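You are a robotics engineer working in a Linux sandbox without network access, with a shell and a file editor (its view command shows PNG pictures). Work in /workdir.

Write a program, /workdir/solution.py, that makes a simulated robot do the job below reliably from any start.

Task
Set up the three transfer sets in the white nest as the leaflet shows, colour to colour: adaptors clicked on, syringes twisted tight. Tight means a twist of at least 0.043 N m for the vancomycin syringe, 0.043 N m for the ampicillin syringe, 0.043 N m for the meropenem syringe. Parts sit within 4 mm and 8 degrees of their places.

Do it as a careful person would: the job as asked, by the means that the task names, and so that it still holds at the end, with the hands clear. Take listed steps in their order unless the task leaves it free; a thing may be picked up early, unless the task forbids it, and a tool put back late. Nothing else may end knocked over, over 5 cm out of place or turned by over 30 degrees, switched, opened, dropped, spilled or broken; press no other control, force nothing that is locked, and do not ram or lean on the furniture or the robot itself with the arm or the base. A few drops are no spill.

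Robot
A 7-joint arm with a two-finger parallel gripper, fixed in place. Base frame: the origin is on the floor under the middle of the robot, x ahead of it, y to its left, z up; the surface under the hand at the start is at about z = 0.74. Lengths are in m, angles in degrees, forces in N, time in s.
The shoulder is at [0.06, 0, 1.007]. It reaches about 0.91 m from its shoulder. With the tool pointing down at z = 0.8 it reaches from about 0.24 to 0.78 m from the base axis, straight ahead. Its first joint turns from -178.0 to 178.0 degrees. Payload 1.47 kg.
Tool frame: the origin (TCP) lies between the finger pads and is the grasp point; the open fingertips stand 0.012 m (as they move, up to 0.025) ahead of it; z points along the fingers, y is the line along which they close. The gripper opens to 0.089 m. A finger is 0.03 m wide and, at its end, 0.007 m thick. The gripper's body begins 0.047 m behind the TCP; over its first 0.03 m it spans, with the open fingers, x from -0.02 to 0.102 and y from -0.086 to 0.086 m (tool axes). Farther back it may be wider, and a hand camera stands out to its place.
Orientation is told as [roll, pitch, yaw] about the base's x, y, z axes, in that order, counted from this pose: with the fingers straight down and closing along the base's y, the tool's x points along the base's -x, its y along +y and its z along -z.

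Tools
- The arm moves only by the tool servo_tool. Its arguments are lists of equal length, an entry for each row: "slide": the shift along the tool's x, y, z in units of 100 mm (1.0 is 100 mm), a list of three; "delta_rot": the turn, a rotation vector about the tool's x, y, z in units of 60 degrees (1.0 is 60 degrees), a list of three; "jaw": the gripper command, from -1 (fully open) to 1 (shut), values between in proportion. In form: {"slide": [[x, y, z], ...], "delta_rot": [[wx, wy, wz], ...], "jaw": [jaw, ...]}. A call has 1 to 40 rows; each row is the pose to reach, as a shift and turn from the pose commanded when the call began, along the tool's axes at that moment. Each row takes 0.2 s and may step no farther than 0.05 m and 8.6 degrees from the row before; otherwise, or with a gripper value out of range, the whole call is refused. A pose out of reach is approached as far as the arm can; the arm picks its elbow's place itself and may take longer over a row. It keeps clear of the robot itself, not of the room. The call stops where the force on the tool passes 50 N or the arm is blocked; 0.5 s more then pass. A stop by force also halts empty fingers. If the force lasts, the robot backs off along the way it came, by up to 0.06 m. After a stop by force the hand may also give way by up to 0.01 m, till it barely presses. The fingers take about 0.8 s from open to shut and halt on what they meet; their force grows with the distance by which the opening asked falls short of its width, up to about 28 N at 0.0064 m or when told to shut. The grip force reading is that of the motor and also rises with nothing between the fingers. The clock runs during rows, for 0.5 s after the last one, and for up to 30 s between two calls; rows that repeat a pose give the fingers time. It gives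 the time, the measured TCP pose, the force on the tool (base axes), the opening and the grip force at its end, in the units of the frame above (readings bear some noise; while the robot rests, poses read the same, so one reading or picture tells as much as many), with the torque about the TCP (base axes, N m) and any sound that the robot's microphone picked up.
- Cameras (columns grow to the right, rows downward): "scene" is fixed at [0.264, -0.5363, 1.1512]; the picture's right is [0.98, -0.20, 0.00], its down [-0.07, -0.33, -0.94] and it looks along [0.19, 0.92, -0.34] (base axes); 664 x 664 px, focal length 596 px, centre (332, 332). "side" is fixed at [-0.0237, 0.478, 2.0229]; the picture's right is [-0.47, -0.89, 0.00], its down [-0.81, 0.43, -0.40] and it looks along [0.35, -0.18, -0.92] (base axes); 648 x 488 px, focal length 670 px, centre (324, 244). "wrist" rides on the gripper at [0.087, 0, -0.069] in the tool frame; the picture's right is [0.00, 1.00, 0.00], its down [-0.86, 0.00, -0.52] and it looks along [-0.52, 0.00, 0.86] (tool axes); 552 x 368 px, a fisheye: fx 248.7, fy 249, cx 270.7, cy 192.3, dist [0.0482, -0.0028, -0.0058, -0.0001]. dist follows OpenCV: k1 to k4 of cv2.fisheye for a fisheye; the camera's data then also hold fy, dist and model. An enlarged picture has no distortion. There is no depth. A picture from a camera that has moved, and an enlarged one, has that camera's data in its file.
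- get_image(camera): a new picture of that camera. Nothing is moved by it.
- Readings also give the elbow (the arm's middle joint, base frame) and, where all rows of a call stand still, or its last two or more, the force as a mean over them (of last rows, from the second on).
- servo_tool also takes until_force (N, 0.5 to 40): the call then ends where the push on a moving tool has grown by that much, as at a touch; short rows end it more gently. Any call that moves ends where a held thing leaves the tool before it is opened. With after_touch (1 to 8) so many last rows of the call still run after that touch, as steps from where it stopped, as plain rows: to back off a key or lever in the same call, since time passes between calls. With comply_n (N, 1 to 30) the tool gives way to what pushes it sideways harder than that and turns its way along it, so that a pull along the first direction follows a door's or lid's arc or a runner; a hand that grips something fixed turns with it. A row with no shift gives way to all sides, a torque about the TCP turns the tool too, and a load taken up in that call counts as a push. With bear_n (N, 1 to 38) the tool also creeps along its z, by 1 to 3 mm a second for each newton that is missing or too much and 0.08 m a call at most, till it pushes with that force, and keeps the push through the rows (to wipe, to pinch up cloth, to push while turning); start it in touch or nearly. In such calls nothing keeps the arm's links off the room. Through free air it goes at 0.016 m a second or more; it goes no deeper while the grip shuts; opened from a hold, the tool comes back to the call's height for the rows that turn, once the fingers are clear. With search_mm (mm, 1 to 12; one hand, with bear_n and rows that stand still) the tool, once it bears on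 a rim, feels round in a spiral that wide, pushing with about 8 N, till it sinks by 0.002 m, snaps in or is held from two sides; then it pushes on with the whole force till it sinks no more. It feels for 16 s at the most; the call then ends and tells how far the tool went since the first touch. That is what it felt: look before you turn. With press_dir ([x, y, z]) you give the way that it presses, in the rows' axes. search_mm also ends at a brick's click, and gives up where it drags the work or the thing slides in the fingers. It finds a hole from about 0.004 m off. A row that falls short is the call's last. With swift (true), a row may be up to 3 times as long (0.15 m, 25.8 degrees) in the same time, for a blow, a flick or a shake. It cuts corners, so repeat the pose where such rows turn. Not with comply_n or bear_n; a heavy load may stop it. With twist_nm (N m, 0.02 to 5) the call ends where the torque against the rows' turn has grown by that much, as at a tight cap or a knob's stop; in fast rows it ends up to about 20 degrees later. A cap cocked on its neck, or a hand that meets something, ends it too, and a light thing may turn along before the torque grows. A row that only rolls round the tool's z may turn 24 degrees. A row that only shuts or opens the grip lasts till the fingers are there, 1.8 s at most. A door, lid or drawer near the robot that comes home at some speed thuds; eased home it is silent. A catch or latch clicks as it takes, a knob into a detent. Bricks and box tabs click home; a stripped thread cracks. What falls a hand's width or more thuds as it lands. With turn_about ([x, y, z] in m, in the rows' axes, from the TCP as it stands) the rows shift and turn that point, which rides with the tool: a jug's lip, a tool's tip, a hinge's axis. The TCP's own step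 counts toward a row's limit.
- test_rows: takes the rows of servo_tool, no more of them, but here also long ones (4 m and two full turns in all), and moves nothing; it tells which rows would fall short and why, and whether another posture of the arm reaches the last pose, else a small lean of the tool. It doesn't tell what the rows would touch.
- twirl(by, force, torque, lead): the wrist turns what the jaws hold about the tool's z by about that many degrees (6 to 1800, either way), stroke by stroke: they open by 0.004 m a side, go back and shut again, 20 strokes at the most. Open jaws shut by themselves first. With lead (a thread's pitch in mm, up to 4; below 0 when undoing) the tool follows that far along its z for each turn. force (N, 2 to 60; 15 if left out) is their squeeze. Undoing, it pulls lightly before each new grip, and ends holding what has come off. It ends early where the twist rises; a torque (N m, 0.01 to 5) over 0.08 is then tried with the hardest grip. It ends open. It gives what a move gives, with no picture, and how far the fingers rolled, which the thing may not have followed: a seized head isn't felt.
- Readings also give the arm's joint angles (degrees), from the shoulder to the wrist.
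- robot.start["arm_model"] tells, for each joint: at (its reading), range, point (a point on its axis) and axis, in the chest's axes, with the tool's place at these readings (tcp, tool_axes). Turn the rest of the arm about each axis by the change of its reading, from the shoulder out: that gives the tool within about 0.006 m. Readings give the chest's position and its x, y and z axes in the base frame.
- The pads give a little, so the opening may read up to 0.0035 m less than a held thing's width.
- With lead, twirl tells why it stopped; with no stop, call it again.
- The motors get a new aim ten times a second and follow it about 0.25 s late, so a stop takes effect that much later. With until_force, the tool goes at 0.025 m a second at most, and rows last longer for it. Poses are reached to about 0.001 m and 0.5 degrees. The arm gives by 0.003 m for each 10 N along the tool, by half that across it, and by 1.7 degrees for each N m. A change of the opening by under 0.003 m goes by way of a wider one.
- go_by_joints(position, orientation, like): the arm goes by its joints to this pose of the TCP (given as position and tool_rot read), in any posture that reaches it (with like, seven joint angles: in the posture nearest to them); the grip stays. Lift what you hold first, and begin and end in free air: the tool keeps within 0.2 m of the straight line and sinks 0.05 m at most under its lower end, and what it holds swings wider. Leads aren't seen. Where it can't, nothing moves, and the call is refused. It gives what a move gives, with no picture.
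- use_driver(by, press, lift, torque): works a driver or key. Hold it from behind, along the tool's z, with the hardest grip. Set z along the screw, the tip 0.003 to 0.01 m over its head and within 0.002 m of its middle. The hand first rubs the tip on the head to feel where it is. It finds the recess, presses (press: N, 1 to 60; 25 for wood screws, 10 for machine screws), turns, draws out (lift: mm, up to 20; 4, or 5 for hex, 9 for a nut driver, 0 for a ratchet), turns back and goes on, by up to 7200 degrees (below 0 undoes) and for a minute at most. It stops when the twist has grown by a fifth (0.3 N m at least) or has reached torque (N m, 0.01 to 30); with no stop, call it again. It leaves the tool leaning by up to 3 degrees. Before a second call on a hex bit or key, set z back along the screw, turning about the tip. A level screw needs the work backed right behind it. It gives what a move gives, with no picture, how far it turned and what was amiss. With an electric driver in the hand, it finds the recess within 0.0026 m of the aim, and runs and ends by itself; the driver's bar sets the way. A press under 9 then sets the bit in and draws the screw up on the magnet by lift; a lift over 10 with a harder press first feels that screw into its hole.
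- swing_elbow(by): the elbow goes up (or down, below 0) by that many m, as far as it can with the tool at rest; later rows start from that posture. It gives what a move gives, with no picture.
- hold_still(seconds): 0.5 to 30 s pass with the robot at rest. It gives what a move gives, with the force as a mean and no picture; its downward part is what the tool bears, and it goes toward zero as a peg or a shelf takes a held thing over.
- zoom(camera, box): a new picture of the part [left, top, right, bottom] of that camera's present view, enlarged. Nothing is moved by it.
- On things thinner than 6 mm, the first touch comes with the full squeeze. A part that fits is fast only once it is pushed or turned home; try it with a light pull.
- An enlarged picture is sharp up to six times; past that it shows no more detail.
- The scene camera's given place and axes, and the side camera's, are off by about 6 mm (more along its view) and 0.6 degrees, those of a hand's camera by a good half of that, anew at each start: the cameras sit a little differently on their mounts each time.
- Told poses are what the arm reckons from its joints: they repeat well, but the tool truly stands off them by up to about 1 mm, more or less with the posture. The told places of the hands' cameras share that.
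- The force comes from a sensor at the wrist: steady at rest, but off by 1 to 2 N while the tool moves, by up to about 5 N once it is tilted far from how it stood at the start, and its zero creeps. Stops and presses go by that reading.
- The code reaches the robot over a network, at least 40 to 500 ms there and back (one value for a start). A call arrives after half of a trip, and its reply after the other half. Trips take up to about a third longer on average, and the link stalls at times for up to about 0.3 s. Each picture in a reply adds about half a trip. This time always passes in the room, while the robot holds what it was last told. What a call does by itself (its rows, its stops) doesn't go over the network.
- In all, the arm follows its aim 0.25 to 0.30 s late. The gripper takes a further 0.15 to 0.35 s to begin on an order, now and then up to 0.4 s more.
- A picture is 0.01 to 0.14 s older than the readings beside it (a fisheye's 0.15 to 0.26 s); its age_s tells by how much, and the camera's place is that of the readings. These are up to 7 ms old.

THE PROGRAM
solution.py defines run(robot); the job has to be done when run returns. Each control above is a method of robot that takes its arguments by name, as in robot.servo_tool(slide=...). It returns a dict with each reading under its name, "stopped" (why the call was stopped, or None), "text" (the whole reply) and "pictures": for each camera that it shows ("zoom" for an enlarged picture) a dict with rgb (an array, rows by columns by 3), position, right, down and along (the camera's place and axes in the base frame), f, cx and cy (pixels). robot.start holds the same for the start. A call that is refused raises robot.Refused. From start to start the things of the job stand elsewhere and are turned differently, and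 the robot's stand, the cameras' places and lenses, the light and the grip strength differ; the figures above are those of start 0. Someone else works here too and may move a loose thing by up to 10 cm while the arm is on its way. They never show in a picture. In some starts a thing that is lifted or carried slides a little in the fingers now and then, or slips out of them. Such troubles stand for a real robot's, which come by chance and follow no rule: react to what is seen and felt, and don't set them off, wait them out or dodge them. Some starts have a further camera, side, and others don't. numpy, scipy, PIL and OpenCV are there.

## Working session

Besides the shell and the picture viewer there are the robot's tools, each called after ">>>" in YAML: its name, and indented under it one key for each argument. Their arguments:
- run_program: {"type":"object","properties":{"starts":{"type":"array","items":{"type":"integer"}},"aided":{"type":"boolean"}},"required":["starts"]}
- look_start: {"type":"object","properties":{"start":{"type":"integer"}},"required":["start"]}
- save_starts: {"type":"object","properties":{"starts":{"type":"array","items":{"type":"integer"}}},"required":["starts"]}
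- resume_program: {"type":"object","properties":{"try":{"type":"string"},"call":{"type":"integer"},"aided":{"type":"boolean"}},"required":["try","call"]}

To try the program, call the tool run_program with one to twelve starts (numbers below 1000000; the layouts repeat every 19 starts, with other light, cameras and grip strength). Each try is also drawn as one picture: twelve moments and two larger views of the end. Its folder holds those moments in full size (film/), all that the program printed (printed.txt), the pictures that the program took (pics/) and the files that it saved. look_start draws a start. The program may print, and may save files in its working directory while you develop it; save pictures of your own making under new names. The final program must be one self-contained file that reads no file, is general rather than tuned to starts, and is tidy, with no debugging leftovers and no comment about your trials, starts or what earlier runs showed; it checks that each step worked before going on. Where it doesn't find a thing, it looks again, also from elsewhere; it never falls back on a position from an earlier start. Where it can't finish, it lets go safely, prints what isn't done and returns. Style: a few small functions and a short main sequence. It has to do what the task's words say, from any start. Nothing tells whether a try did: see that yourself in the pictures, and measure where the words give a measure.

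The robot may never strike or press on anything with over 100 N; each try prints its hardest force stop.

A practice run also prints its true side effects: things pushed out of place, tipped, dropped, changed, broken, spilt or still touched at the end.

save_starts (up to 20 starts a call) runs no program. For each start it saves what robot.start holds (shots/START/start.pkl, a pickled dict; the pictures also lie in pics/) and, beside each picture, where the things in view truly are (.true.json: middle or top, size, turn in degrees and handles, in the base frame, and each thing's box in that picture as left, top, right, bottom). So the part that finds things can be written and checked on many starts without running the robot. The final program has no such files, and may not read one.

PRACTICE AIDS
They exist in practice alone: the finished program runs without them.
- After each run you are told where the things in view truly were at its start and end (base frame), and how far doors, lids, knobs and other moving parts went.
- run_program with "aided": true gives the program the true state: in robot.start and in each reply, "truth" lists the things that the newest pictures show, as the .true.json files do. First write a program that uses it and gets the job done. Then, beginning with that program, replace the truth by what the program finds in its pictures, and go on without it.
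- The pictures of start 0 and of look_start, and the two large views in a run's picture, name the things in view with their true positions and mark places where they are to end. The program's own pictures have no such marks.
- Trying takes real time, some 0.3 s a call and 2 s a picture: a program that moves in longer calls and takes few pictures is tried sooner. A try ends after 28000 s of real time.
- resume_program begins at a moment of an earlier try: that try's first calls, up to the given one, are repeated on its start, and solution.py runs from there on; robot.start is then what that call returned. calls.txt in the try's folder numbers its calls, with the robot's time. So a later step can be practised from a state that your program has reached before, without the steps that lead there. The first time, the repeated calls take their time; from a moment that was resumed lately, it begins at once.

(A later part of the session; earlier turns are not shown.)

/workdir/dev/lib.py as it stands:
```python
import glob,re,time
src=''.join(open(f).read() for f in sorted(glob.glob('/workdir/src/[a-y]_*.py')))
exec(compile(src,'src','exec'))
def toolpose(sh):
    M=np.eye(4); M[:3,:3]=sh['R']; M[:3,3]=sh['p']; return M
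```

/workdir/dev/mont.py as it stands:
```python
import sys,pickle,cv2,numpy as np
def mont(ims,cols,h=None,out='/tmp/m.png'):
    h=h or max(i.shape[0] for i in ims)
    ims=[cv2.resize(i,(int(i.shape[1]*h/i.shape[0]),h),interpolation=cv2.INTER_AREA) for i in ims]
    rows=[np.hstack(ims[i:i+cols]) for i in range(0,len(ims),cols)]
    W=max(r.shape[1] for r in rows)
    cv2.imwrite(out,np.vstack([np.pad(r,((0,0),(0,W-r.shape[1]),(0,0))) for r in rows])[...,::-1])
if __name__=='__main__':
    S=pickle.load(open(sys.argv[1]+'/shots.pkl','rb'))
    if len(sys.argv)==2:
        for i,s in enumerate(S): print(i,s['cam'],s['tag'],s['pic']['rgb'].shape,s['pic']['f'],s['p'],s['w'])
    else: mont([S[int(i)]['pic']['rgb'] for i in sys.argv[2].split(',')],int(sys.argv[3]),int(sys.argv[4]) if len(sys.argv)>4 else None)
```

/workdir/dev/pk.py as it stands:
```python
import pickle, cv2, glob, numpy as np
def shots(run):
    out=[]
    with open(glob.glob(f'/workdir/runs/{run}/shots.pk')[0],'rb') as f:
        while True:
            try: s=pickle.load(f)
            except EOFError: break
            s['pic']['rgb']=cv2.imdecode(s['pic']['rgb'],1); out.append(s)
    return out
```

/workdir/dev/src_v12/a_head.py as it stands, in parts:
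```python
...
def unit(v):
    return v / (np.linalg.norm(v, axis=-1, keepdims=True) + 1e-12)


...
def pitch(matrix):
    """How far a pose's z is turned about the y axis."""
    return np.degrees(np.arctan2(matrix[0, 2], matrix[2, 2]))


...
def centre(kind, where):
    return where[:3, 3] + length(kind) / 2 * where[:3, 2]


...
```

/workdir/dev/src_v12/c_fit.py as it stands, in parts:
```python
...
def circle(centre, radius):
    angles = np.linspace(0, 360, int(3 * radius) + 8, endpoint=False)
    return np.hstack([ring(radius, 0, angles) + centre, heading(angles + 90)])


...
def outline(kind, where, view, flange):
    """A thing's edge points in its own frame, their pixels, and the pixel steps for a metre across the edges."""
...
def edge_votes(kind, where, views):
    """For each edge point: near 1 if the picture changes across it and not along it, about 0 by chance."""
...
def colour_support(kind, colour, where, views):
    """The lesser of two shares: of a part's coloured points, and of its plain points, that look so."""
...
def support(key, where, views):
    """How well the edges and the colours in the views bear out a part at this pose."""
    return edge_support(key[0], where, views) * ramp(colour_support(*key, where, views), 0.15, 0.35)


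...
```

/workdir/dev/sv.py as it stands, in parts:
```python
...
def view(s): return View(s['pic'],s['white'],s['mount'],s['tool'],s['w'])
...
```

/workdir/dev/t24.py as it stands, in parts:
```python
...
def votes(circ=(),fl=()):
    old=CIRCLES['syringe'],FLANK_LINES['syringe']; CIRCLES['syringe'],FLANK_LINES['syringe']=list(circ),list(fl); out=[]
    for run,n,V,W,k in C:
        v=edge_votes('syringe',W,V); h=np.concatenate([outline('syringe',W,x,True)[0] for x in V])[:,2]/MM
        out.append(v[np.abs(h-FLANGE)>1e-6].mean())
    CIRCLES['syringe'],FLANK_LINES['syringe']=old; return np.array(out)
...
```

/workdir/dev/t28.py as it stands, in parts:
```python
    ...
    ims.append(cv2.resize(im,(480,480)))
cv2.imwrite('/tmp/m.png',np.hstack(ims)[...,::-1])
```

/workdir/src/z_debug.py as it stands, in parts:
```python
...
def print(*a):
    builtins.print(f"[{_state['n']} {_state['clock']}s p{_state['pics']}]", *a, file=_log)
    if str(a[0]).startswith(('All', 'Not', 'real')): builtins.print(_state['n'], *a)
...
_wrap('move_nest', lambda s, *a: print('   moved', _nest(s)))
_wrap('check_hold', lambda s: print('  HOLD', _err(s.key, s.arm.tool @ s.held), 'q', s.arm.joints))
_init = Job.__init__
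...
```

```bash
cd /workdir && cat dev/sv.py; python3 - <<'EOF'
import glob,re,collections
rows=[]
for f in sorted(glob.glob('runs/0[3-4]*/log.txt')):
    L=open(f).read().split('\n'); sl=None
    for i,l in enumerate(L):
        m=re.search(r"grasp \('(\w+)', (\d)\) \S+ \((\d+), ",l)
        if m: sl=(m.group(1),int(m.group(3)))
        m=re.search(r"in hand (\S+) \[(.*)\] (\S+)",l)
        if m and sl: rows.append((sl,float(m.group(1)),[float(x) for x in m.group(2).split()],float(m.group(3)),f.split('/')[1],re.sub(r" q \[.*",'',re.sub(r'^\[.*?\]\s*','',L[i+1]))))
by=collections.defaultdict(list)
for r in rows: by[r[0][0],int(round(r[0][1]/10)*10)].append(r[1])
import numpy as np
for k in sorted(by): print(k,len(by[k]),np.percentile(by[k],[0,10,50,100]).round(2))
for r in rows:
    if abs(r[3])>1.8 or np.abs(r[2]).max()>2.5: print(r)
EOF
```

```text
import sys; sys.path.insert(0,'/workdir/dev')
from pk import *
from lib import *
from mont import mont
def key(n):
    c=0 if 'vanco' in n or 'blue' in n else 1 if 'ampi' in n or 'green' in n else 2 if 'mero' in n or 'red' in n else None
    if c is None: return None
    return ('adaptor' if 'adaptor' in n else 'syringe' if 'syringe' in n else 'vial',c)
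def survey(run,k=0):
    S=shots(run); idx=[i for i,s in enumerate(S) if 'overview' in s['stack']]
    groups=[]
    for i in idx:
        if groups and groups[-1][-1]==i-1: groups[-1].append(i)
        else: groups.append([i])
    g=groups[k]; nxt=[s for s in S[g[-1]+1:] if 'measure_nest' not in s['stack']]
    ref=nxt[0] if nxt else S[-1]
    T={}
    for s in S[g[0]-1:g[-1]+1]:
        for t in s['truth'] or []: T[key(t['name']) or t['name']]=t
    views=[View(S[i]['pic'],ref['white'],ref['mount'],S[i]['tool'],S[i]['w']) for i in g]
    return views,T,ref,[S[i] for i in g]
def crops(views,p,half=0.06,size=130):
    out=[];m=[]
    for v in views:
        c=v.project(np.array([p],float))[0]; r=half*v.camera['f']/np.linalg.norm(v.eye-p)
        M=np.array([[2*r/size,0,c[0]-r],[0,2*r/size,c[1]-r]])
        f=lambda im:cv2.warpAffine(im,M,(size,size),flags=cv2.INTER_LINEAR|cv2.WARP_INVERSE_MAP)
        out.append(f(np.clip(v.rgb*150,0,255).astype(np.uint8))); m.append(f(np.ascontiguousarray(v.maps[...,[2,1,0]])))
    return out,m
def view(s): return View(s['pic'],s['white'],s['mount'],s['tool'],s['w'])
def draw(v,kind,W,flange=False,col=(255,255,0),im=None):
    im=np.clip(v.rgb*150,0,255).astype(np.uint8) if im is None else im
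    local,_=outline(kind,apply(np.linalg.inv(W),v.eye[None])[0],flange)
    for p in v.project(apply(W,local)): cv2.circle(im,tuple(int(round(x)) for x in p),1,col,-1)
    return im
('adaptor', 0) 119 [0.4  0.44 0.47 0.77]
('adaptor', 10) 23 [0.41 0.44 0.52 0.66]
('adaptor', 20) 5 [0.43 0.45 0.49 0.54]
('adaptor', 80) 1 [0.71 0.71 0.71 0.71]
('adaptor', 100) 1 [0.36 0.36 0.36 0.36]
('syringe', 0) 110 [0.63 0.67 0.77 0.84]
('syringe', 10) 15 [0.38 0.61 0.67 0.78]
('syringe', 20) 7 [0.59 0.59 0.61 0.67]
('syringe', 30) 11 [0.11 0.18 0.27 0.43]
('syringe', 60) 4 [0.49 0.5  0.59 0.74]
('syringe', 70) 8 [0.5  0.65 0.78 0.85]
('syringe', 90) 2 [0.7  0.7  0.72 0.73]
('syringe', 100) 1 [0.79 0.79 0.79 0.79]
('syringe', 110) 5 [0.68 0.68 0.69 0.84]
('vial', 0) 120 [0.47 0.72 0.84 0.87]
('vial', 20) 23 [0.73 0.77 0.84 0.89]
('vial', 30) 10 [0.5 0.6 0.7 0.8]
('vial', 40) 17 [0.53 0.63 0.74 0.86]
('vial', 60) 1 [0.82 0.82 0.82 0.82]
('vial', 80) 3 [0.66 0.7  0.85 0.85]
('vial', 90) 2 [0.17 0.2  0.34 0.52]
('vial', 120) 1 [0.67 0.67 0.67 0.67]
(('vial', 0), 0.82, [-0.1, -0.2, 0.7], 359.9, '032_start38', 'HOLD v0 err [0.8 0.4 0.7] lean 0.3/0')
(('vial', 45), 0.86, [-0.1, -0.1, -8.8], -0.4, '032_start41', 'HOLD v0 err [ 0.  -0.  -9.3] lean 0.5/0')
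(('adaptor', 0), 0.55, [0.1, 0.1, -3.2], 0.1, '032_start41', 'HOLD a2 err [-0.  -1.2 -0.9] lean 0.1/0')
(('syringe', 0), 0.77, [0.2, -0.3, 0.2], 359.7, '032_start41', 'HOLD s0 err [-0.2 -0.9 -0.7] lean 0.4/0 yaw 0')
(('syringe', 0), 0.65, [-0.1, -0.2, 2.4], 359.7, '032_start41', 'HOLD s2 err [-0.3 -1.3 -1.2] lean 0.5/0 yaw -0')
(('vial', 0), 0.85, [-0.0, -0.0, 0.4], 359.9, '032_start42', 'HOLD v0 err [ 0.6 -0.2  0. ] lean 0.1/0')
(('syringe', 0), 0.77, [-0.2, 0.1, 4.9], 359.9, '032_start42', 'HOLD s0 err [0.5 0.2 0.1] lean 0.3/0 yaw 0')
(('vial', 0), 0.72, [-0.1, 0.1, 0.5], 359.9, '032_start44', 'HOLD v0 err [ 0.8  0.5 -0.3] lean 0.2/0')
(('vial', 0), 0.85, [0.1, 0.1, 0.1], 360.0, '032_start45', 'HOLD v1 err [-0.6  0.7 -0. ] lean 0.0/0')
(('adaptor', 0), 0.43, [0.0, 0.0, -0.6], -360.0, '032_start45', 'HOLD a1 err [-0.3  0.6 -0.1] lean 0.2/0')
(('syringe', 0), 0.73, [-0.5, 0.3, -0.6], 359.9, '032_start45', 'HOLD s0 err [-0.9  0.4 -0.5] lean 0.3/0 yaw -0')
(('syringe', 0), 0.7, [-0.4, -0.0, -0.3], 359.7, '032_start45', 'HOLD s1 err [-0.6 -0.4 -0.8] lean 0.4/0 yaw 0')
(('vial', 0), 0.85, [0.1, -0.2, -4.6], 359.8, '032_start46', 'HOLD v1 err [ 0.6  0.1 -0.2] lean 0.2/0')
(('vial', 90), 0.17, [-4.4, -4.8, 21.8], 33.0, '032_start46', 'HOLD v0 err [ 0.  -0.1 -0.2] lean 90.0/90')
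(('adaptor', 0), 0.52, [0.1, -0.1, -3.3], 0.1, '032_start46', 'HOLD a0 err [-0.4 -0.9 -0.6] lean 0.1/0')
(('syringe', 0), 0.78, [-0.1, 0.1, 4.4], -0.2, '032_start46', 'HOLD s0 err [0.8 0.  0.5] lean 0.1/0 yaw 0')
(('vial', 0), 0.85, [0.1, 0.1, 0.7], 359.9, '032_start48', 'HOLD v0 err [-0.6 -0.4 -0.1] lean 0.4/0')
(('syringe', 0), 0.79, [-0.0, -0.1, 0.8], 359.7, '032_start48', 'HOLD s0 err [ 0.3 -1.1 -0.3] lean 0.2/0 yaw -0')
(('syringe', 0), 0.83, [-0.1, -0.2, 1.0], 359.7, '032_start48', 'HOLD s2 err [ 0.1 -0.6  0.6] lean 0.1/0 yaw -1')
(('vial', 0), 0.83, [0.0, -0.0, 0.4], 359.8, '032_start50', 'HOLD v1 err [-0.   0.3 -0.4] lean 0.2/0')
(('vial', 0), 0.71, [-0.0, -0.0, 0.2], 359.9, '032_start51', 'HOLD v2 err [0.2 0.7 0.1] lean 0.3/0')
(('vial', 0), 0.84, [-0.1, 0.3, 0.6], 359.9, '032_start51', 'HOLD v1 err [0.5 0.8 1. ] lean 0.5/1')
(('syringe', 0), 0.83, [0.2, -0.3, 0.2], 359.9, '032_start51', 'HOLD s1 err [-0.3  0.2  0.1] lean 0.3/0 yaw -0')
(('vial', 0), 0.76, [-0.2, -0.2, 0.8], 360.0, '032_start53', 'HOLD v0 err [0.8 0.4 0.3] lean 0.1/0')
(('syringe', 0), 0.82, [-0.1, -0.0, 0.5], 359.9, '032_start53', 'HOLD s2 err [ 0.2  0.6 -0.3] lean 0.2/0 yaw -0')
(('vial', 0), 0.85, [-0.0, 0.0, 0.8], 359.9, '033_start38', 'HOLD v1 err [ 0.1  0.1 -0. ] lean 0.1/0')
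(('vial', 0), 0.81, [-0.0, -0.1, 0.4], 359.9, '033_start38', 'HOLD v0 err [-0.1  0.9  0. ] lean 0.3/0')
(('vial', 0), 0.86, [0.1, 0.0, -4.9], 0.0, '033_start39', 'HOLD v0 err [ 0.4  0.9 -0.3] lean 0.2/0')
(('vial', 0), 0.86, [0.0, -0.1, -0.1], 359.9, '033_start39', 'HOLD v2 err [1.3 0.4 0.5] lean 0.4/0')
(('adaptor', 0), 0.48, [-0.0, -0.1, 0.4], 359.9, '033_start39', 'HOLD a0 err [0.8 0.3 0.9] lean 0.1/0')
(('syringe', 0), 0.68, [-0.2, -0.1, 2.0], 359.7, '033_start39', 'HOLD s2 err [0.5 0.7 0.2] lean 0.3/0 yaw 0')
(('vial', 15), 0.79, [0.3, -0.1, -5.6], -0.0, '033_start40', 'HOLD v1 err [-0.4 -0.8 -0.7] lean 0.3/0')
(('adaptor', 0), 0.47, [0.1, 0.0, -0.2], -360.0, '033_start40', 'HOLD a2 err [-1.5 -0.6 -1.3] lean 0.1/0')
(('syringe', 0), 0.79, [-0.0, -0.1, 5.2], -0.2, '033_start40', 'HOLD s1 err [-0.7 -0.7 -0.7] lean 0.4/0 yaw 0')
(('syringe', 0), 0.8, [-0.2, -0.0, 0.5], 359.7, '033_start40', 'HOLD s0 err [-0.4 -0.6 -0.4] lean 0.2/0 yaw -0')
(('adaptor', 0), 0.66, [-0.1, -0.2, -2.9], -0.1, '033_start43', 'HOLD a2 err [ 0.9 -0.4 -0.6] lean 0.4/1')
(('syringe', 0), 0.79, [-0.1, 0.0, 0.3], 359.9, '033_start43', 'HOLD s2 err [ 0.2 -1.1 -0.6] lean 0.0/0 yaw -0')
(('vial', 0), 0.7, [-0.1, -0.0, 0.0], 359.9, '033_start47', 'HOLD v2 err [ 0.7  0.6 -0.2] lean 0.2/0')
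(('syringe', 0), 0.8, [0.1, -0.0, 0.6], 359.9, '033_start49', 'HOLD s2 err [-0.2  0.2  0.5] lean 0.0/0 yaw -0')
(('vial', 15), 0.77, [-0.1, 0.4, -2.7], 0.0, '033_start52', 'HOLD v1 err [-1.  -0.8  0.1] lean 0.4/2')
(('adaptor', 0), 0.77, [0.6, -0.6, -11.9], -0.1, '033_start52', 'HOLD a2 err [ 0.5 -0.2  0.6] lean 0.8/2')
(('syringe', 0), 0.8, [-0.5, 0.0, 0.4], 359.8, '033_start52', 'HOLD s2 err [ 0.  -0.6 -0.8] lean 0.6/0 yaw 0')
(('syringe', 0), 0.75, [-0.5, 0.0, 0.3], 359.8, '033_start52', 'HOLD s1 err [-0.   0.3 -0.3] lean 0.4/0 yaw 0')
(('vial', 0), 0.86, [-0.0, 0.0, 0.6], 359.9, '033_start54', 'HOLD v0 err [-0.   1.1  0.2] lean 0.2/0')
(('syringe', 0), 0.63, [-0.0, -0.2, -0.4], 359.9, '033_start54', 'HOLD s1 err [-1.  -0.3 -0.4] lean 0.3/0 yaw 0')
(('syringe', 0), 0.66, [-0.2, 0.1, 0.5], 359.9, '033_start54', 'HOLD s2 err [-0.7  0.5 -0. ] lean 0.1/1 yaw -0')
(('vial', 0), 0.74, [0.1, -0.0, -4.3], -0.0, '033_start55', 'HOLD v0 err [ 0.4  0.4 -0.2] lean 0.2/0')
(('vial', 0), 0.73, [-0.0, 0.0, 0.1], 360.0, '033_start55', 'HOLD v0 err [ 0.6  0.1 -0.8] lean 0.3/0')
(('vial', 0), 0.87, [0.0, 0.1, -0.3], 359.9, '033_start55', 'HOLD v1 err [ 0.3  0.4 -0.5] lean 0.1/0')
(('syringe', 0), 0.82, [0.1, -0.3, 3.1], -0.1, '033_start55', 'HOLD s0 err [ 1.3  1.4 -0.1] lean 0.1/0 yaw -0')
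(('vial', 0), 0.85, [-0.0, -0.2, -4.4], 359.8, '033_start56', 'HOLD v1 err [ 0.6 -0.1 -0.6] lean 0.2/0')
(('syringe', 0), 0.78, [0.1, -0.2, 0.6], 359.8, '033_start56', 'HOLD s2 err [ 0.2 -0.2  0.2] lean 0.2/0 yaw -0')
(('syringe', 110), 0.72, [1.5, 0.9, 3.4], -4.3, '033_start56', 'HOLD s1 err [ 2.2  0.8 -0.8] lean 94.3/90 yaw 1')
(('adaptor', 0), 0.48, [0.1, -0.0, -0.7], -359.9, '033_start57', 'HOLD a1 err [ 0.1  0.8 -0.4] lean 0.3/1')
(('syringe', 0), 0.67, [-0.2, -0.1, 0.4], 359.6, '033_start57', 'HOLD s2 err [-0.   0.2 -0.1] lean 0.5/0 yaw 0')
(('adaptor', 0), 0.46, [-0.1, 0.1, 0.5], 359.9, '033_start58', 'HOLD a2 err [1.6 0.7 0.4] lean 0.1/0')
(('syringe', 10), 0.61, [0.2, -0.1, 3.8], 0.0, '033_start58', 'HOLD s1 err [1.4 2.1 1.2] lean 0.3/0 yaw -0')
(('syringe', 0), 0.73, [-0.2, -0.3, 0.6], 359.8, '034_start59', 'HOLD s2 err [ 0.4 -0.4  0.1] lean 0.3/0 yaw -1')
(('syringe', 0), 0.81, [0.1, -0.1, 0.4], 359.8, '034_start60', 'HOLD s1 err [-0.1  0.8 -0.1] lean 0.2/0 yaw 0')
(('vial', 0), 0.85, [-0.0, 0.0, 0.6], 359.9, '034_start61', 'HOLD v1 err [ 0.4  0.2 -0. ] lean 0.3/0')
(('adaptor', 0), 0.47, [0.1, -0.1, -0.2], -359.9, '034_start61', 'HOLD a2 err [-0.7  0.9 -0.6] lean 0.1/0')
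(('syringe', 0), 0.8, [-0.2, -0.0, 0.5], 359.8, '034_start62', 'HOLD s2 err [ 1.   0.1 -0.2] lean 0.3/0 yaw 1')
(('syringe', 0), 0.67, [-0.1, -0.1, 0.3], 359.8, '034_start63', 'HOLD s1 err [-0.2 -0.  -0.5] lean 0.2/0 yaw 0')
(('vial', 30), 0.61, [-0.3, -0.1, -2.9], -0.2, '034_start65', 'HOLD v0 err [-0.5  0.3 -0.9] lean 0.4/1')
(('syringe', 0), 0.66, [-0.3, 0.1, -0.2], 359.8, '034_start65', 'HOLD s0 err [-0.4  0.9 -0.6] lean 0.3/0 yaw 0')
(('syringe', 10), 0.63, [-0.0, -0.0, 4.0], -0.0, '034_start65', 'HOLD s1 err [-0.5  1.5  0.2] lean 0.1/1 yaw -0')
(('vial', 0), 0.85, [-0.1, 0.2, 0.3], 359.9, '034_start66', 'HOLD v1 err [ 0.2 -0.1  0.1] lean 0.2/0')
(('syringe', 10), 0.38, [-0.3, 0.1, 9.4], -0.4, '034_start66', 'HOLD s0 err [3.2 0.7 2.5] lean 0.5/1 yaw -0')
(('syringe', 0), 0.71, [-0.1, -0.0, 3.9], 359.8, '034_start66', 'HOLD s2 err [ 0.2  0.5 -0.2] lean 0.1/0 yaw -0')
(('adaptor', 0), 0.58, [0.1, -0.1, -3.7], -359.9, '034_start67', 'HOLD a1 err [-1.   0.1 -0.7] lean 0.1/0')
(('adaptor', 0), 0.49, [0.1, -0.1, -0.5], -359.9, '034_start67', 'HOLD a2 err [-0.6  0.3 -0.6] lean 0.4/1')
(('syringe', 0), 0.72, [0.1, -0.4, 3.1], -0.3, '034_start67', 'HOLD s0 err [ 0.3  0.2 -0.1] lean 0.5/0 yaw 0')
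(('syringe', 0), 0.77, [-0.0, -0.1, 4.5], -0.0, '034_start67', 'HOLD s2 err [-1.3 -0.6 -1.4] lean 0.1/0 yaw -0')
(('vial', 0), 0.7, [-0.1, -0.0, 0.5], 359.9, '034_start68', 'HOLD v1 err [0.4 1.  0.7] lean 0.2/0')
(('syringe', 0), 0.79, [0.2, -0.0, 0.4], 359.9, '034_start68', 'HOLD s2 err [-0.4  0.9  0.2] lean 0.4/0 yaw -0')
(('syringe', 0), 0.79, [-0.2, -0.2, 4.4], 359.7, '034_start68', 'HOLD s0 err [-0.2  0.3  0.3] lean 0.4/0 yaw -0')
(('syringe', 0), 0.71, [-0.1, 0.0, 6.1], -0.3, '034_start69', 'HOLD s1 err [-0.7 -1.4  0.2] lean 0.3/1 yaw -0')
(('syringe', 0), 0.68, [0.0, -0.2, -0.5], 359.9, '034_start70', 'HOLD s1 err [ 0.1  0.2 -0.7] lean 0.0/0 yaw 1')
(('syringe', 0), 0.82, [-0.1, 0.1, 0.5], 359.8, '034_start70', 'HOLD s0 err [-0.   0.9  0.4] lean 0.1/0 yaw 0')
(('vial', 0), 0.86, [-0.0, 0.1, -0.3], 359.8, '035_start55', 'HOLD v1 err [ 0.7  0.3 -0.8] lean 0.1/0')
(('adaptor', 0), 0.58, [-0.1, -0.0, -3.5], -0.1, '035_start55', 'HOLD a2 err [ 0.9  0.5 -0.1] lean 0.4/0')
(('syringe', 10), 0.69, [-0.1, -0.1, 4.0], -0.0, '035_start71', 'HOLD s0 err [ 1.7 -0.2  1.1] lean 0.0/0 yaw 0')
(('syringe', 0), 0.73, [0.1, -0.2, 4.5], -0.3, '035_start71', 'HOLD s1 err [ 0.9 -1.1  0.1] lean 0.3/0 yaw 0')
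(('vial', 0), 0.86, [0.5, -0.4, -4.7], -359.7, '035_start72', 'HOLD v2 err [-1.2 -0.6 -0.8] lean 0.3/1')
(('vial', 15), 0.84, [0.0, 0.3, -2.7], 0.0, '035_start72', 'HOLD v1 err [ 0.  -0.2 -0.4] lean 0.3/0')
(('adaptor', 0), 0.49, [0.1, -0.1, -0.3], -359.9, '035_start72', 'HOLD a1 err [-0.3 -1.2 -1. ] lean 0.2/0')
(('syringe', 0), 0.8, [0.1, -0.5, 0.6], 359.8, '035_start72', 'HOLD s2 err [-0.4 -0.4 -0.1] lean 0.4/0 yaw 0')
(('vial', 0), 0.84, [0.1, 0.0, 0.2], 359.9, '035_start73', 'HOLD v2 err [-0.6 -0.1 -0.5] lean 0.3/0')
(('adaptor', 0), 0.58, [-0.0, 0.1, -3.6], -0.1, '035_start73', 'HOLD a2 err [ 0.3 -0.6 -0.4] lean 0.1/0')
(('adaptor', 0), 0.53, [-0.0, 0.1, 0.2], -360.0, '035_start73', 'HOLD a1 err [-0.7  0.3 -0.4] lean 0.1/0')
(('syringe', 0), 0.67, [-0.1, -0.1, 0.9], 359.7, '035_start73', 'HOLD s1 err [-0.2  0.  -0.2] lean 0.5/0 yaw -0')
(('syringe', 0), 0.74, [-0.2, 0.0, 5.3], -0.3, '035_start73', 'HOLD s2 err [-0.6  0.2  0.5] lean 0.4/0 yaw 0')
(('adaptor', 0), 0.57, [0.1, -0.1, -4.4], 0.2, '035_start74', 'HOLD a1 err [-0.7  0.5 -0.5] lean 0.3/1')
(('adaptor', 0), 0.48, [0.0, -0.0, -0.1], -360.0, '035_start74', 'HOLD a2 err [ 0.  -0.5 -0.8] lean 0.3/0')
(('syringe', 0), 0.74, [-0.2, 0.2, 0.1], 359.8, '035_start74', 'HOLD s1 err [-0.1  0.2  0.3] lean 0.2/0 yaw 0')
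(('syringe', 0), 0.82, [0.1, -0.1, 4.3], -0.1, '035_start74', 'HOLD s2 err [0.1 0.4 0.4] lean 0.2/0 yaw 0')
(('vial', 0), 0.84, [0.2, -0.1, 4.4], -0.2, '035_start75', 'HOLD v0 err [ 0.   0.4 -0.7] lean 0.5/1')
(('adaptor', 0), 0.5, [-0.1, 0.0, 0.2], 360.0, '035_start75', 'HOLD a0 err [ 0.   0.4 -0.4] lean 0.0/0')
(('syringe', 110), 0.68, [1.4, 0.5, 4.1], -4.7, '035_start75', 'HOLD s1 err [ 2.1  1.1 -2. ] lean 94.7/90 yaw 0')
(('vial', 0), 0.82, [-0.1, 0.1, 1.2], 359.9, '035_start76', 'HOLD v0 err [ 0.8 -1.   1. ] lean 0.3/1')
(('syringe', 0), 0.75, [-0.1, 0.0, 0.7], 359.9, '035_start76', 'HOLD s2 err [ 0.8 -0.3 -0.2] lean 0.3/0 yaw -1')
(('adaptor', 0), 0.47, [-0.0, -0.1, 0.6], 359.9, '035_start77', 'HOLD a0 err [ 1.  -0.4 -0.5] lean 0.3/0')
(('vial', 0), 0.82, [0.0, 0.0, -0.0], 359.9, '035_start83', 'HOLD v1 err [ 0.5  0.3 -0. ] lean 0.4/0')
(('syringe', 0), 0.63, [0.0, -0.2, 9.4], 359.7, '035_start83', 'HOLD s2 err [-0.9 -0.3 -0.4] lean 0.2/1 yaw -0')
(('vial', 0), 0.82, [0.1, -0.2, -2.6], -0.1, '035_start89', 'HOLD v0 err [-0.3 -0.3 -0. ] lean 0.0/0')
(('vial', 0), 0.68, [-0.1, -0.1, 0.6], 359.9, '035_start89', 'HOLD v1 err [ 0.3 -0.6 -0.6] lean 0.0/0')
(('syringe', 0), 0.75, [-0.1, 0.2, 0.8], 359.8, '035_start89', 'HOLD s0 err [-0.4 -0.1  0. ] lean 0.1/0 yaw -0')
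(('syringe', 0), 0.78, [-0.2, 0.3, 0.4], 359.7, '035_start91', 'HOLD s2 err [ 0.3 -0.3 -0.2] lean 0.6/0 yaw -0')
(('syringe', 30), 0.43, [15.2, 1.7, 0.6], 8.6, '047_start152', 'HOLD s1 err [ 6.4  0.7 -0.7] lean 8.8/0 yaw 1')
(('syringe', 30), 0.23, [-0.0, -0.1, -5.7], -0.1, '047_start152', 'HOLD s1 err [ 6.   2.  -1.5] lean 0.3/9 yaw 1')
(('syringe', 30), 0.37, [9.6, 2.2, 0.5], 5.3, '047_start152', 'HOLD s1 err [10.8  3.6 -1.1] lean 5.2/9 yaw -0')
(('syringe', 30), 0.26, [-0.0, -0.1, -6.8], -0.1, '047_start152', 'HOLD s1 err [ 9.   5.5 -2.2] lean 0.3/14 yaw -1')
(('vial', 0), 0.77, [-0.0, -0.0, -0.1], 359.9, '047_start171', 'HOLD v1 err [ 0.1 -0.3 -0.6] lean 0.2/0')
(('syringe', 0), 0.75, [-0.0, -0.2, 0.4], 359.8, '047_start190', 'HOLD s2 err [-0.6  0.2 -0.3] lean 0.2/0 yaw 1')
```

```bash
cd /workdir && cat dev/lib.py | head -20; cat > dev/t29.py <<'EOF'
from sv import *
ims=[]
for run in ['033_start38','033_start57','035_start76','047_start171','047_start152','047_start190']:
    for s in shots(run):
        if 'check_hold' in s['stack'] and s['key']==('syringe',1) and abs(pitch(s['held'])-150)<2:
            v=view(s); W=s['tool']@s['held']
            im=np.clip(v.rgb*150,0,255).astype(np.uint8)
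            local,at,_=outline('syringe',W,v,True); votes=edge_votes('syringe',W,[v])
            for p,q in zip(at,votes): cv2.circle(im,tuple(int(round(x)) for x in p),2,(255,255,0) if q>0.5 else (255,0,0),-1)
            print(run,len(votes),votes.sum().round(1),round(support(s['key'],W,[v]),2),round(colour_support('syringe',1,W,[v]),2), abs(unit(v.eye-centre('syringe',W))@W[:3,2]).round(3))
            ims.append(cv2.resize(im,(420,420))); break
cv2.imwrite('/tmp/m.png',np.vstack([np.hstack(ims[:3]),np.hstack(ims[3:6])])[...,::-1])
EOF
cd dev && python3 t29.py
```

```text
import glob,re,time
src=''.join(open(f).read() for f in sorted(glob.glob('/workdir/src/[a-y]_*.py')))
exec(compile(src,'src','exec'))
def toolpose(sh):
    M=np.eye(4); M[:3,:3]=sh['R']; M[:3,3]=sh['p']; return M
033_start38 33 0.1 0.0 1.0 0.971
033_start57 42 8.1 0.08 1.0 0.971
035_start76 42 2.5 0.03 1.0 0.97
047_start171 46 30.1 0.3 1.0 0.971
047_start152 46 4.0 0.04 1.0 0.971
047_start190 38 8.6 0.09 1.0 0.972
```

View /tmp/m.png

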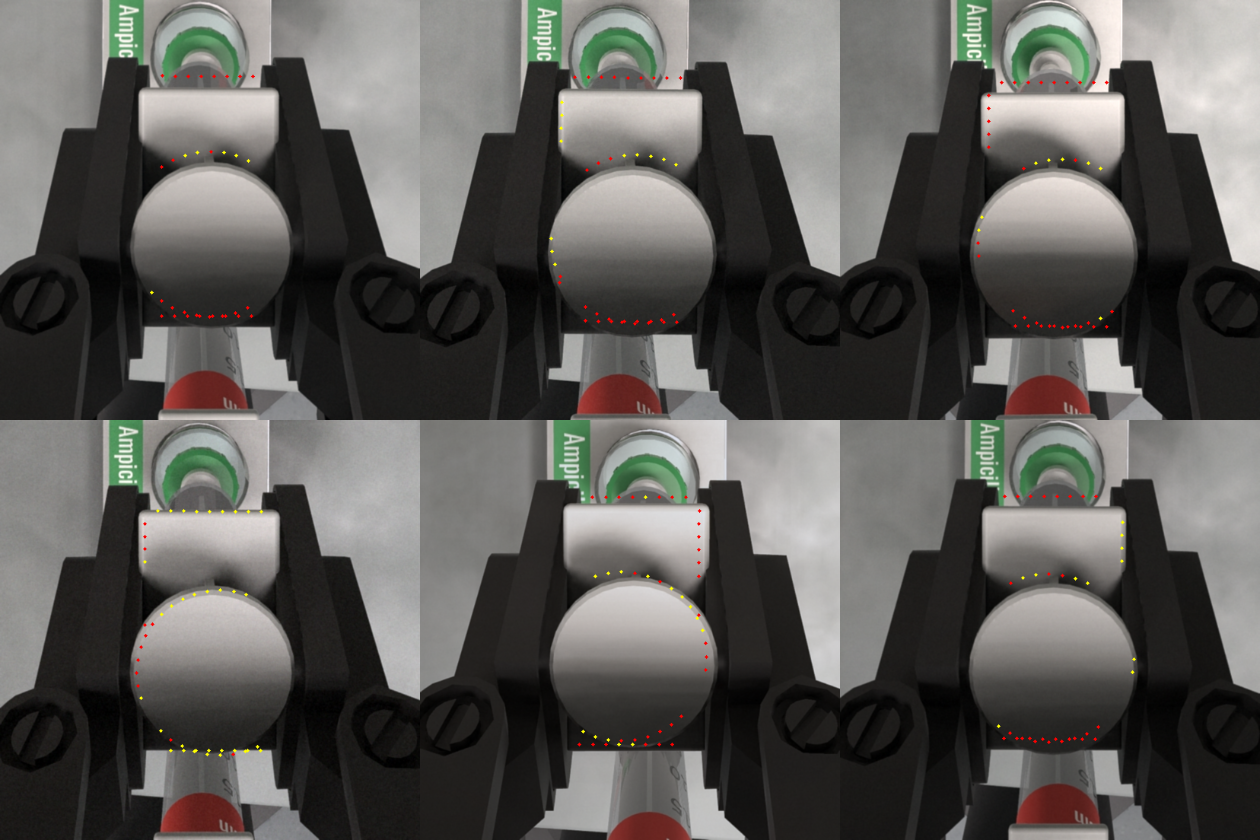

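```bash
cd /workdir && python3 - <<'EOF'
import glob,re
for f in sorted(glob.glob('runs/0[2-4]*/log.txt')):
    L=[re.sub(r" q \[.*",'',re.sub(r'^\[.*?\]\s*','',l)) for l in open(f).read().split('\n')]
    for i,l in enumerate(L):
        if l.startswith('PARKED'):
            h=[x for x in L[max(0,i-6):i] if x.startswith('HOLD')]
            if h and h[-1].startswith('HOLD s'):
                k=h[-1].split()[1]
                t=[x for x in L[:i] if x.startswith('TAKEN '+k)]
                n=[x for x in L[i:] if x.startswith('INSPECT '+k)]
                print(f.split('/')[1],'held pitch',t[-1].split()[-1] if t else '', '|',h[-1],'->',n[0] if n else None)
print()
for f in sorted(glob.glob('runs/0[3-4]*/log.txt')):
    L=[re.sub(r" q \[.*",'',re.sub(r'^\[.*?\]\s*','',l)) for l in open(f).read().split('\n')]
    for i,l in enumerate(L):
        m=re.search(r"grasp \('syringe', (\d)\) \S+ \((\d+), ",l)
        if m and 40<=int(m.group(2))<=72:
            print(f.split('/')[1],l,' | '.join(x[:95] for x in L[i+1:i+9] if x.startswith(('TAKEN','in hand','touch','PARK','search'))))
EOF
```

```text
023_start33 held pitch 179.9 | HOLD s0 err [ 1.4 -0.1 -1.1] lean 0.3/0 yaw 1 -> None
027_start20 held pitch 69.7 | HOLD s2 err [-0.4 -0.8 -1.8] lean 90.0/91 yaw -0 -> INSPECT s2 err [ 2.5  0.3 -1.2] lean 90.2/90 yaw 0
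027_start37 held pitch 70.0 | HOLD s1 err [ 1.1  1.5 -0.5] lean 93.8/90 yaw 0 -> INSPECT s1 err [ 0.6  1.  -0.1] lean 89.8/90 yaw -0
032_start53 held pitch 70.0 | HOLD s1 err [-0.3  0.6 -1. ] lean 90.2/91 yaw 71 -> INSPECT s1 err [-0.   1.  -0.2] lean 89.7/90 yaw -1
033_start56 held pitch 70.0 | HOLD s1 err [ 2.   0.4 -1.6] lean 90.1/86 yaw 0 -> INSPECT s1 err [0.7 0.9 1.1] lean 93.7/90 yaw 1
035_start72 held pitch 76.4 | HOLD s1 err [-0.8 -0.4 -1.1] lean 90.2/92 yaw 35 -> INSPECT s1 err [ 0.9 -0.7 -0.2] lean 85.4/85 yaw 2
035_start75 held pitch 70.1 | HOLD s1 err [ 1.9  0.7 -1.4] lean 90.3/86 yaw -0 -> INSPECT s1 err [ 1.1  1.  -2.2] lean 88.9/90 yaw 0
047_start152 held pitch 149.9 | HOLD s1 err [10.2  2.2 -1.8] lean 0.3/14 yaw -1 -> INSPECT s1 err [ 0.1  0.2 -0.6] lean 89.8/90 yaw 0

032_start51 grasp ('syringe', 2) 2.67 (70, 0.021) TAKEN s2 err [-0.8  0.3 -0.4] lean 53.3/54 yaw -2 w 0.0205 held [0.052  0.     0.0402] 110.0 | in hand 0.77 [-0.1  0.1  0.5] 0.0 | touch gap 0.0004952974934000487
032_start53 grasp ('syringe', 1) 3.49 (70, 0.021) TAKEN s1 err [ 0.7  0.7 -0.8] lean 89.7/90 yaw -2 w 0.0207 held [0.0518 0.     0.0399] 110.1 | in hand 0.76 [0.1 0.1 1.4] -0.2 | touch gap 0.0007778229661973279
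032_start53 grasp ('syringe', 0) 3.6 (62, 0.021) TAKEN s0 err [-0.3  0.2 -0.1] lean 0.2/0 yaw 0 w 0.0207 held [-0.0567  0.      0.04  ] 117.8 | in hand 0.64 [ 0.   0.3 -0.4] -0.3 | touch gap 0.00014528178452344331
033_start56 grasp ('syringe', 1) 3.39 (70, 0.021) TAKEN s1 err [ 1.   0.2 -0.5] lean 93.3/90 yaw -1 w 0.0208 held [0.0511 0.     0.0401] 110.1 | in hand 0.8 [0.1 0.4 1. ] -0.2 | in hand 0.81 [ 0.  -0.  -1.2] 0.0 | touch gap 0.0029792421440999473
034_start70 grasp ('syringe', 2) 2.4 (60, 0.021) TAKEN s2 err [-1.  -0.3 -0.7] lean 53.7/54 yaw 4 w 0.0207 held [0.0481 0.     0.037 ] 119.7 | in hand 0.74 [-0.1  0.   0.4] 0.1 | touch gap 0.0005864459197899574
035_start72 grasp ('syringe', 0) 3.46 (60, 0.021) TAKEN s0 err [-0.  -0.5  0. ] lean 0.2/0 yaw 0 w 0.0208 held [-0.0562  0.      0.0415] 119.6 | in hand 0.49 [0.1 0.2 0. ] -0.3 | touch gap 0.00012684227076631416
035_start72 grasp ('syringe', 1) 3.65 (70, 0.021) TAKEN s1 err [ 0.7 -0.2 -0.7] lean 85.1/85 yaw -4 w 0.0208 held [-0.0519  0.      0.04  ] 110.0 | in hand 0.5 [ 0.   0.2 -0.3] 0.1 | touch gap -0.000587797172986293
035_start75 grasp ('syringe', 0) 3.04 (70, 0.021) TAKEN s0 err [ 1.3  0.1 -1.6] lean 83.8/84 yaw 0 w 0.0206 held [0.0523 0.     0.0398] 110.1 | in hand 0.72 [-0.   0.1  1.5] -0.0 | touch gap 0.000365105554006373
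035_start75 grasp ('syringe', 1) 3.43 (70, 0.021) TAKEN s1 err [ 1.7  0.8 -0.9] lean 90.3/90 yaw -1 w 0.0206 held [0.0511 0.     0.04  ] 109.9 | in hand 0.85 [0.1 0.2 1.2] -0.0 | touch gap -5.442154474155636e-05
035_start89 grasp ('syringe', 2) 2.66 (70, 0.021) TAKEN s2 err [-0.8 -1.6 -1.2] lean 53.6/54 yaw 5 w 0.0208 held [0.0516 0.     0.0407] 110.0 | in hand 0.78 [ 0.1 -0.4  0.4] 0.0 | touch gap -0.0004914705060117264
035_start91 grasp ('syringe', 0) 3.85 (60, 0.021) TAKEN s0 err [-0.7 -0.1 -0.2] lean 0.2/0 yaw 0 w 0.0209 held [-0.0553  0.      0.0418] 120.0 | in hand 0.54 [0.4 0.3 0. ] -0.3 | touch gap 8.638181390119293e-05
```

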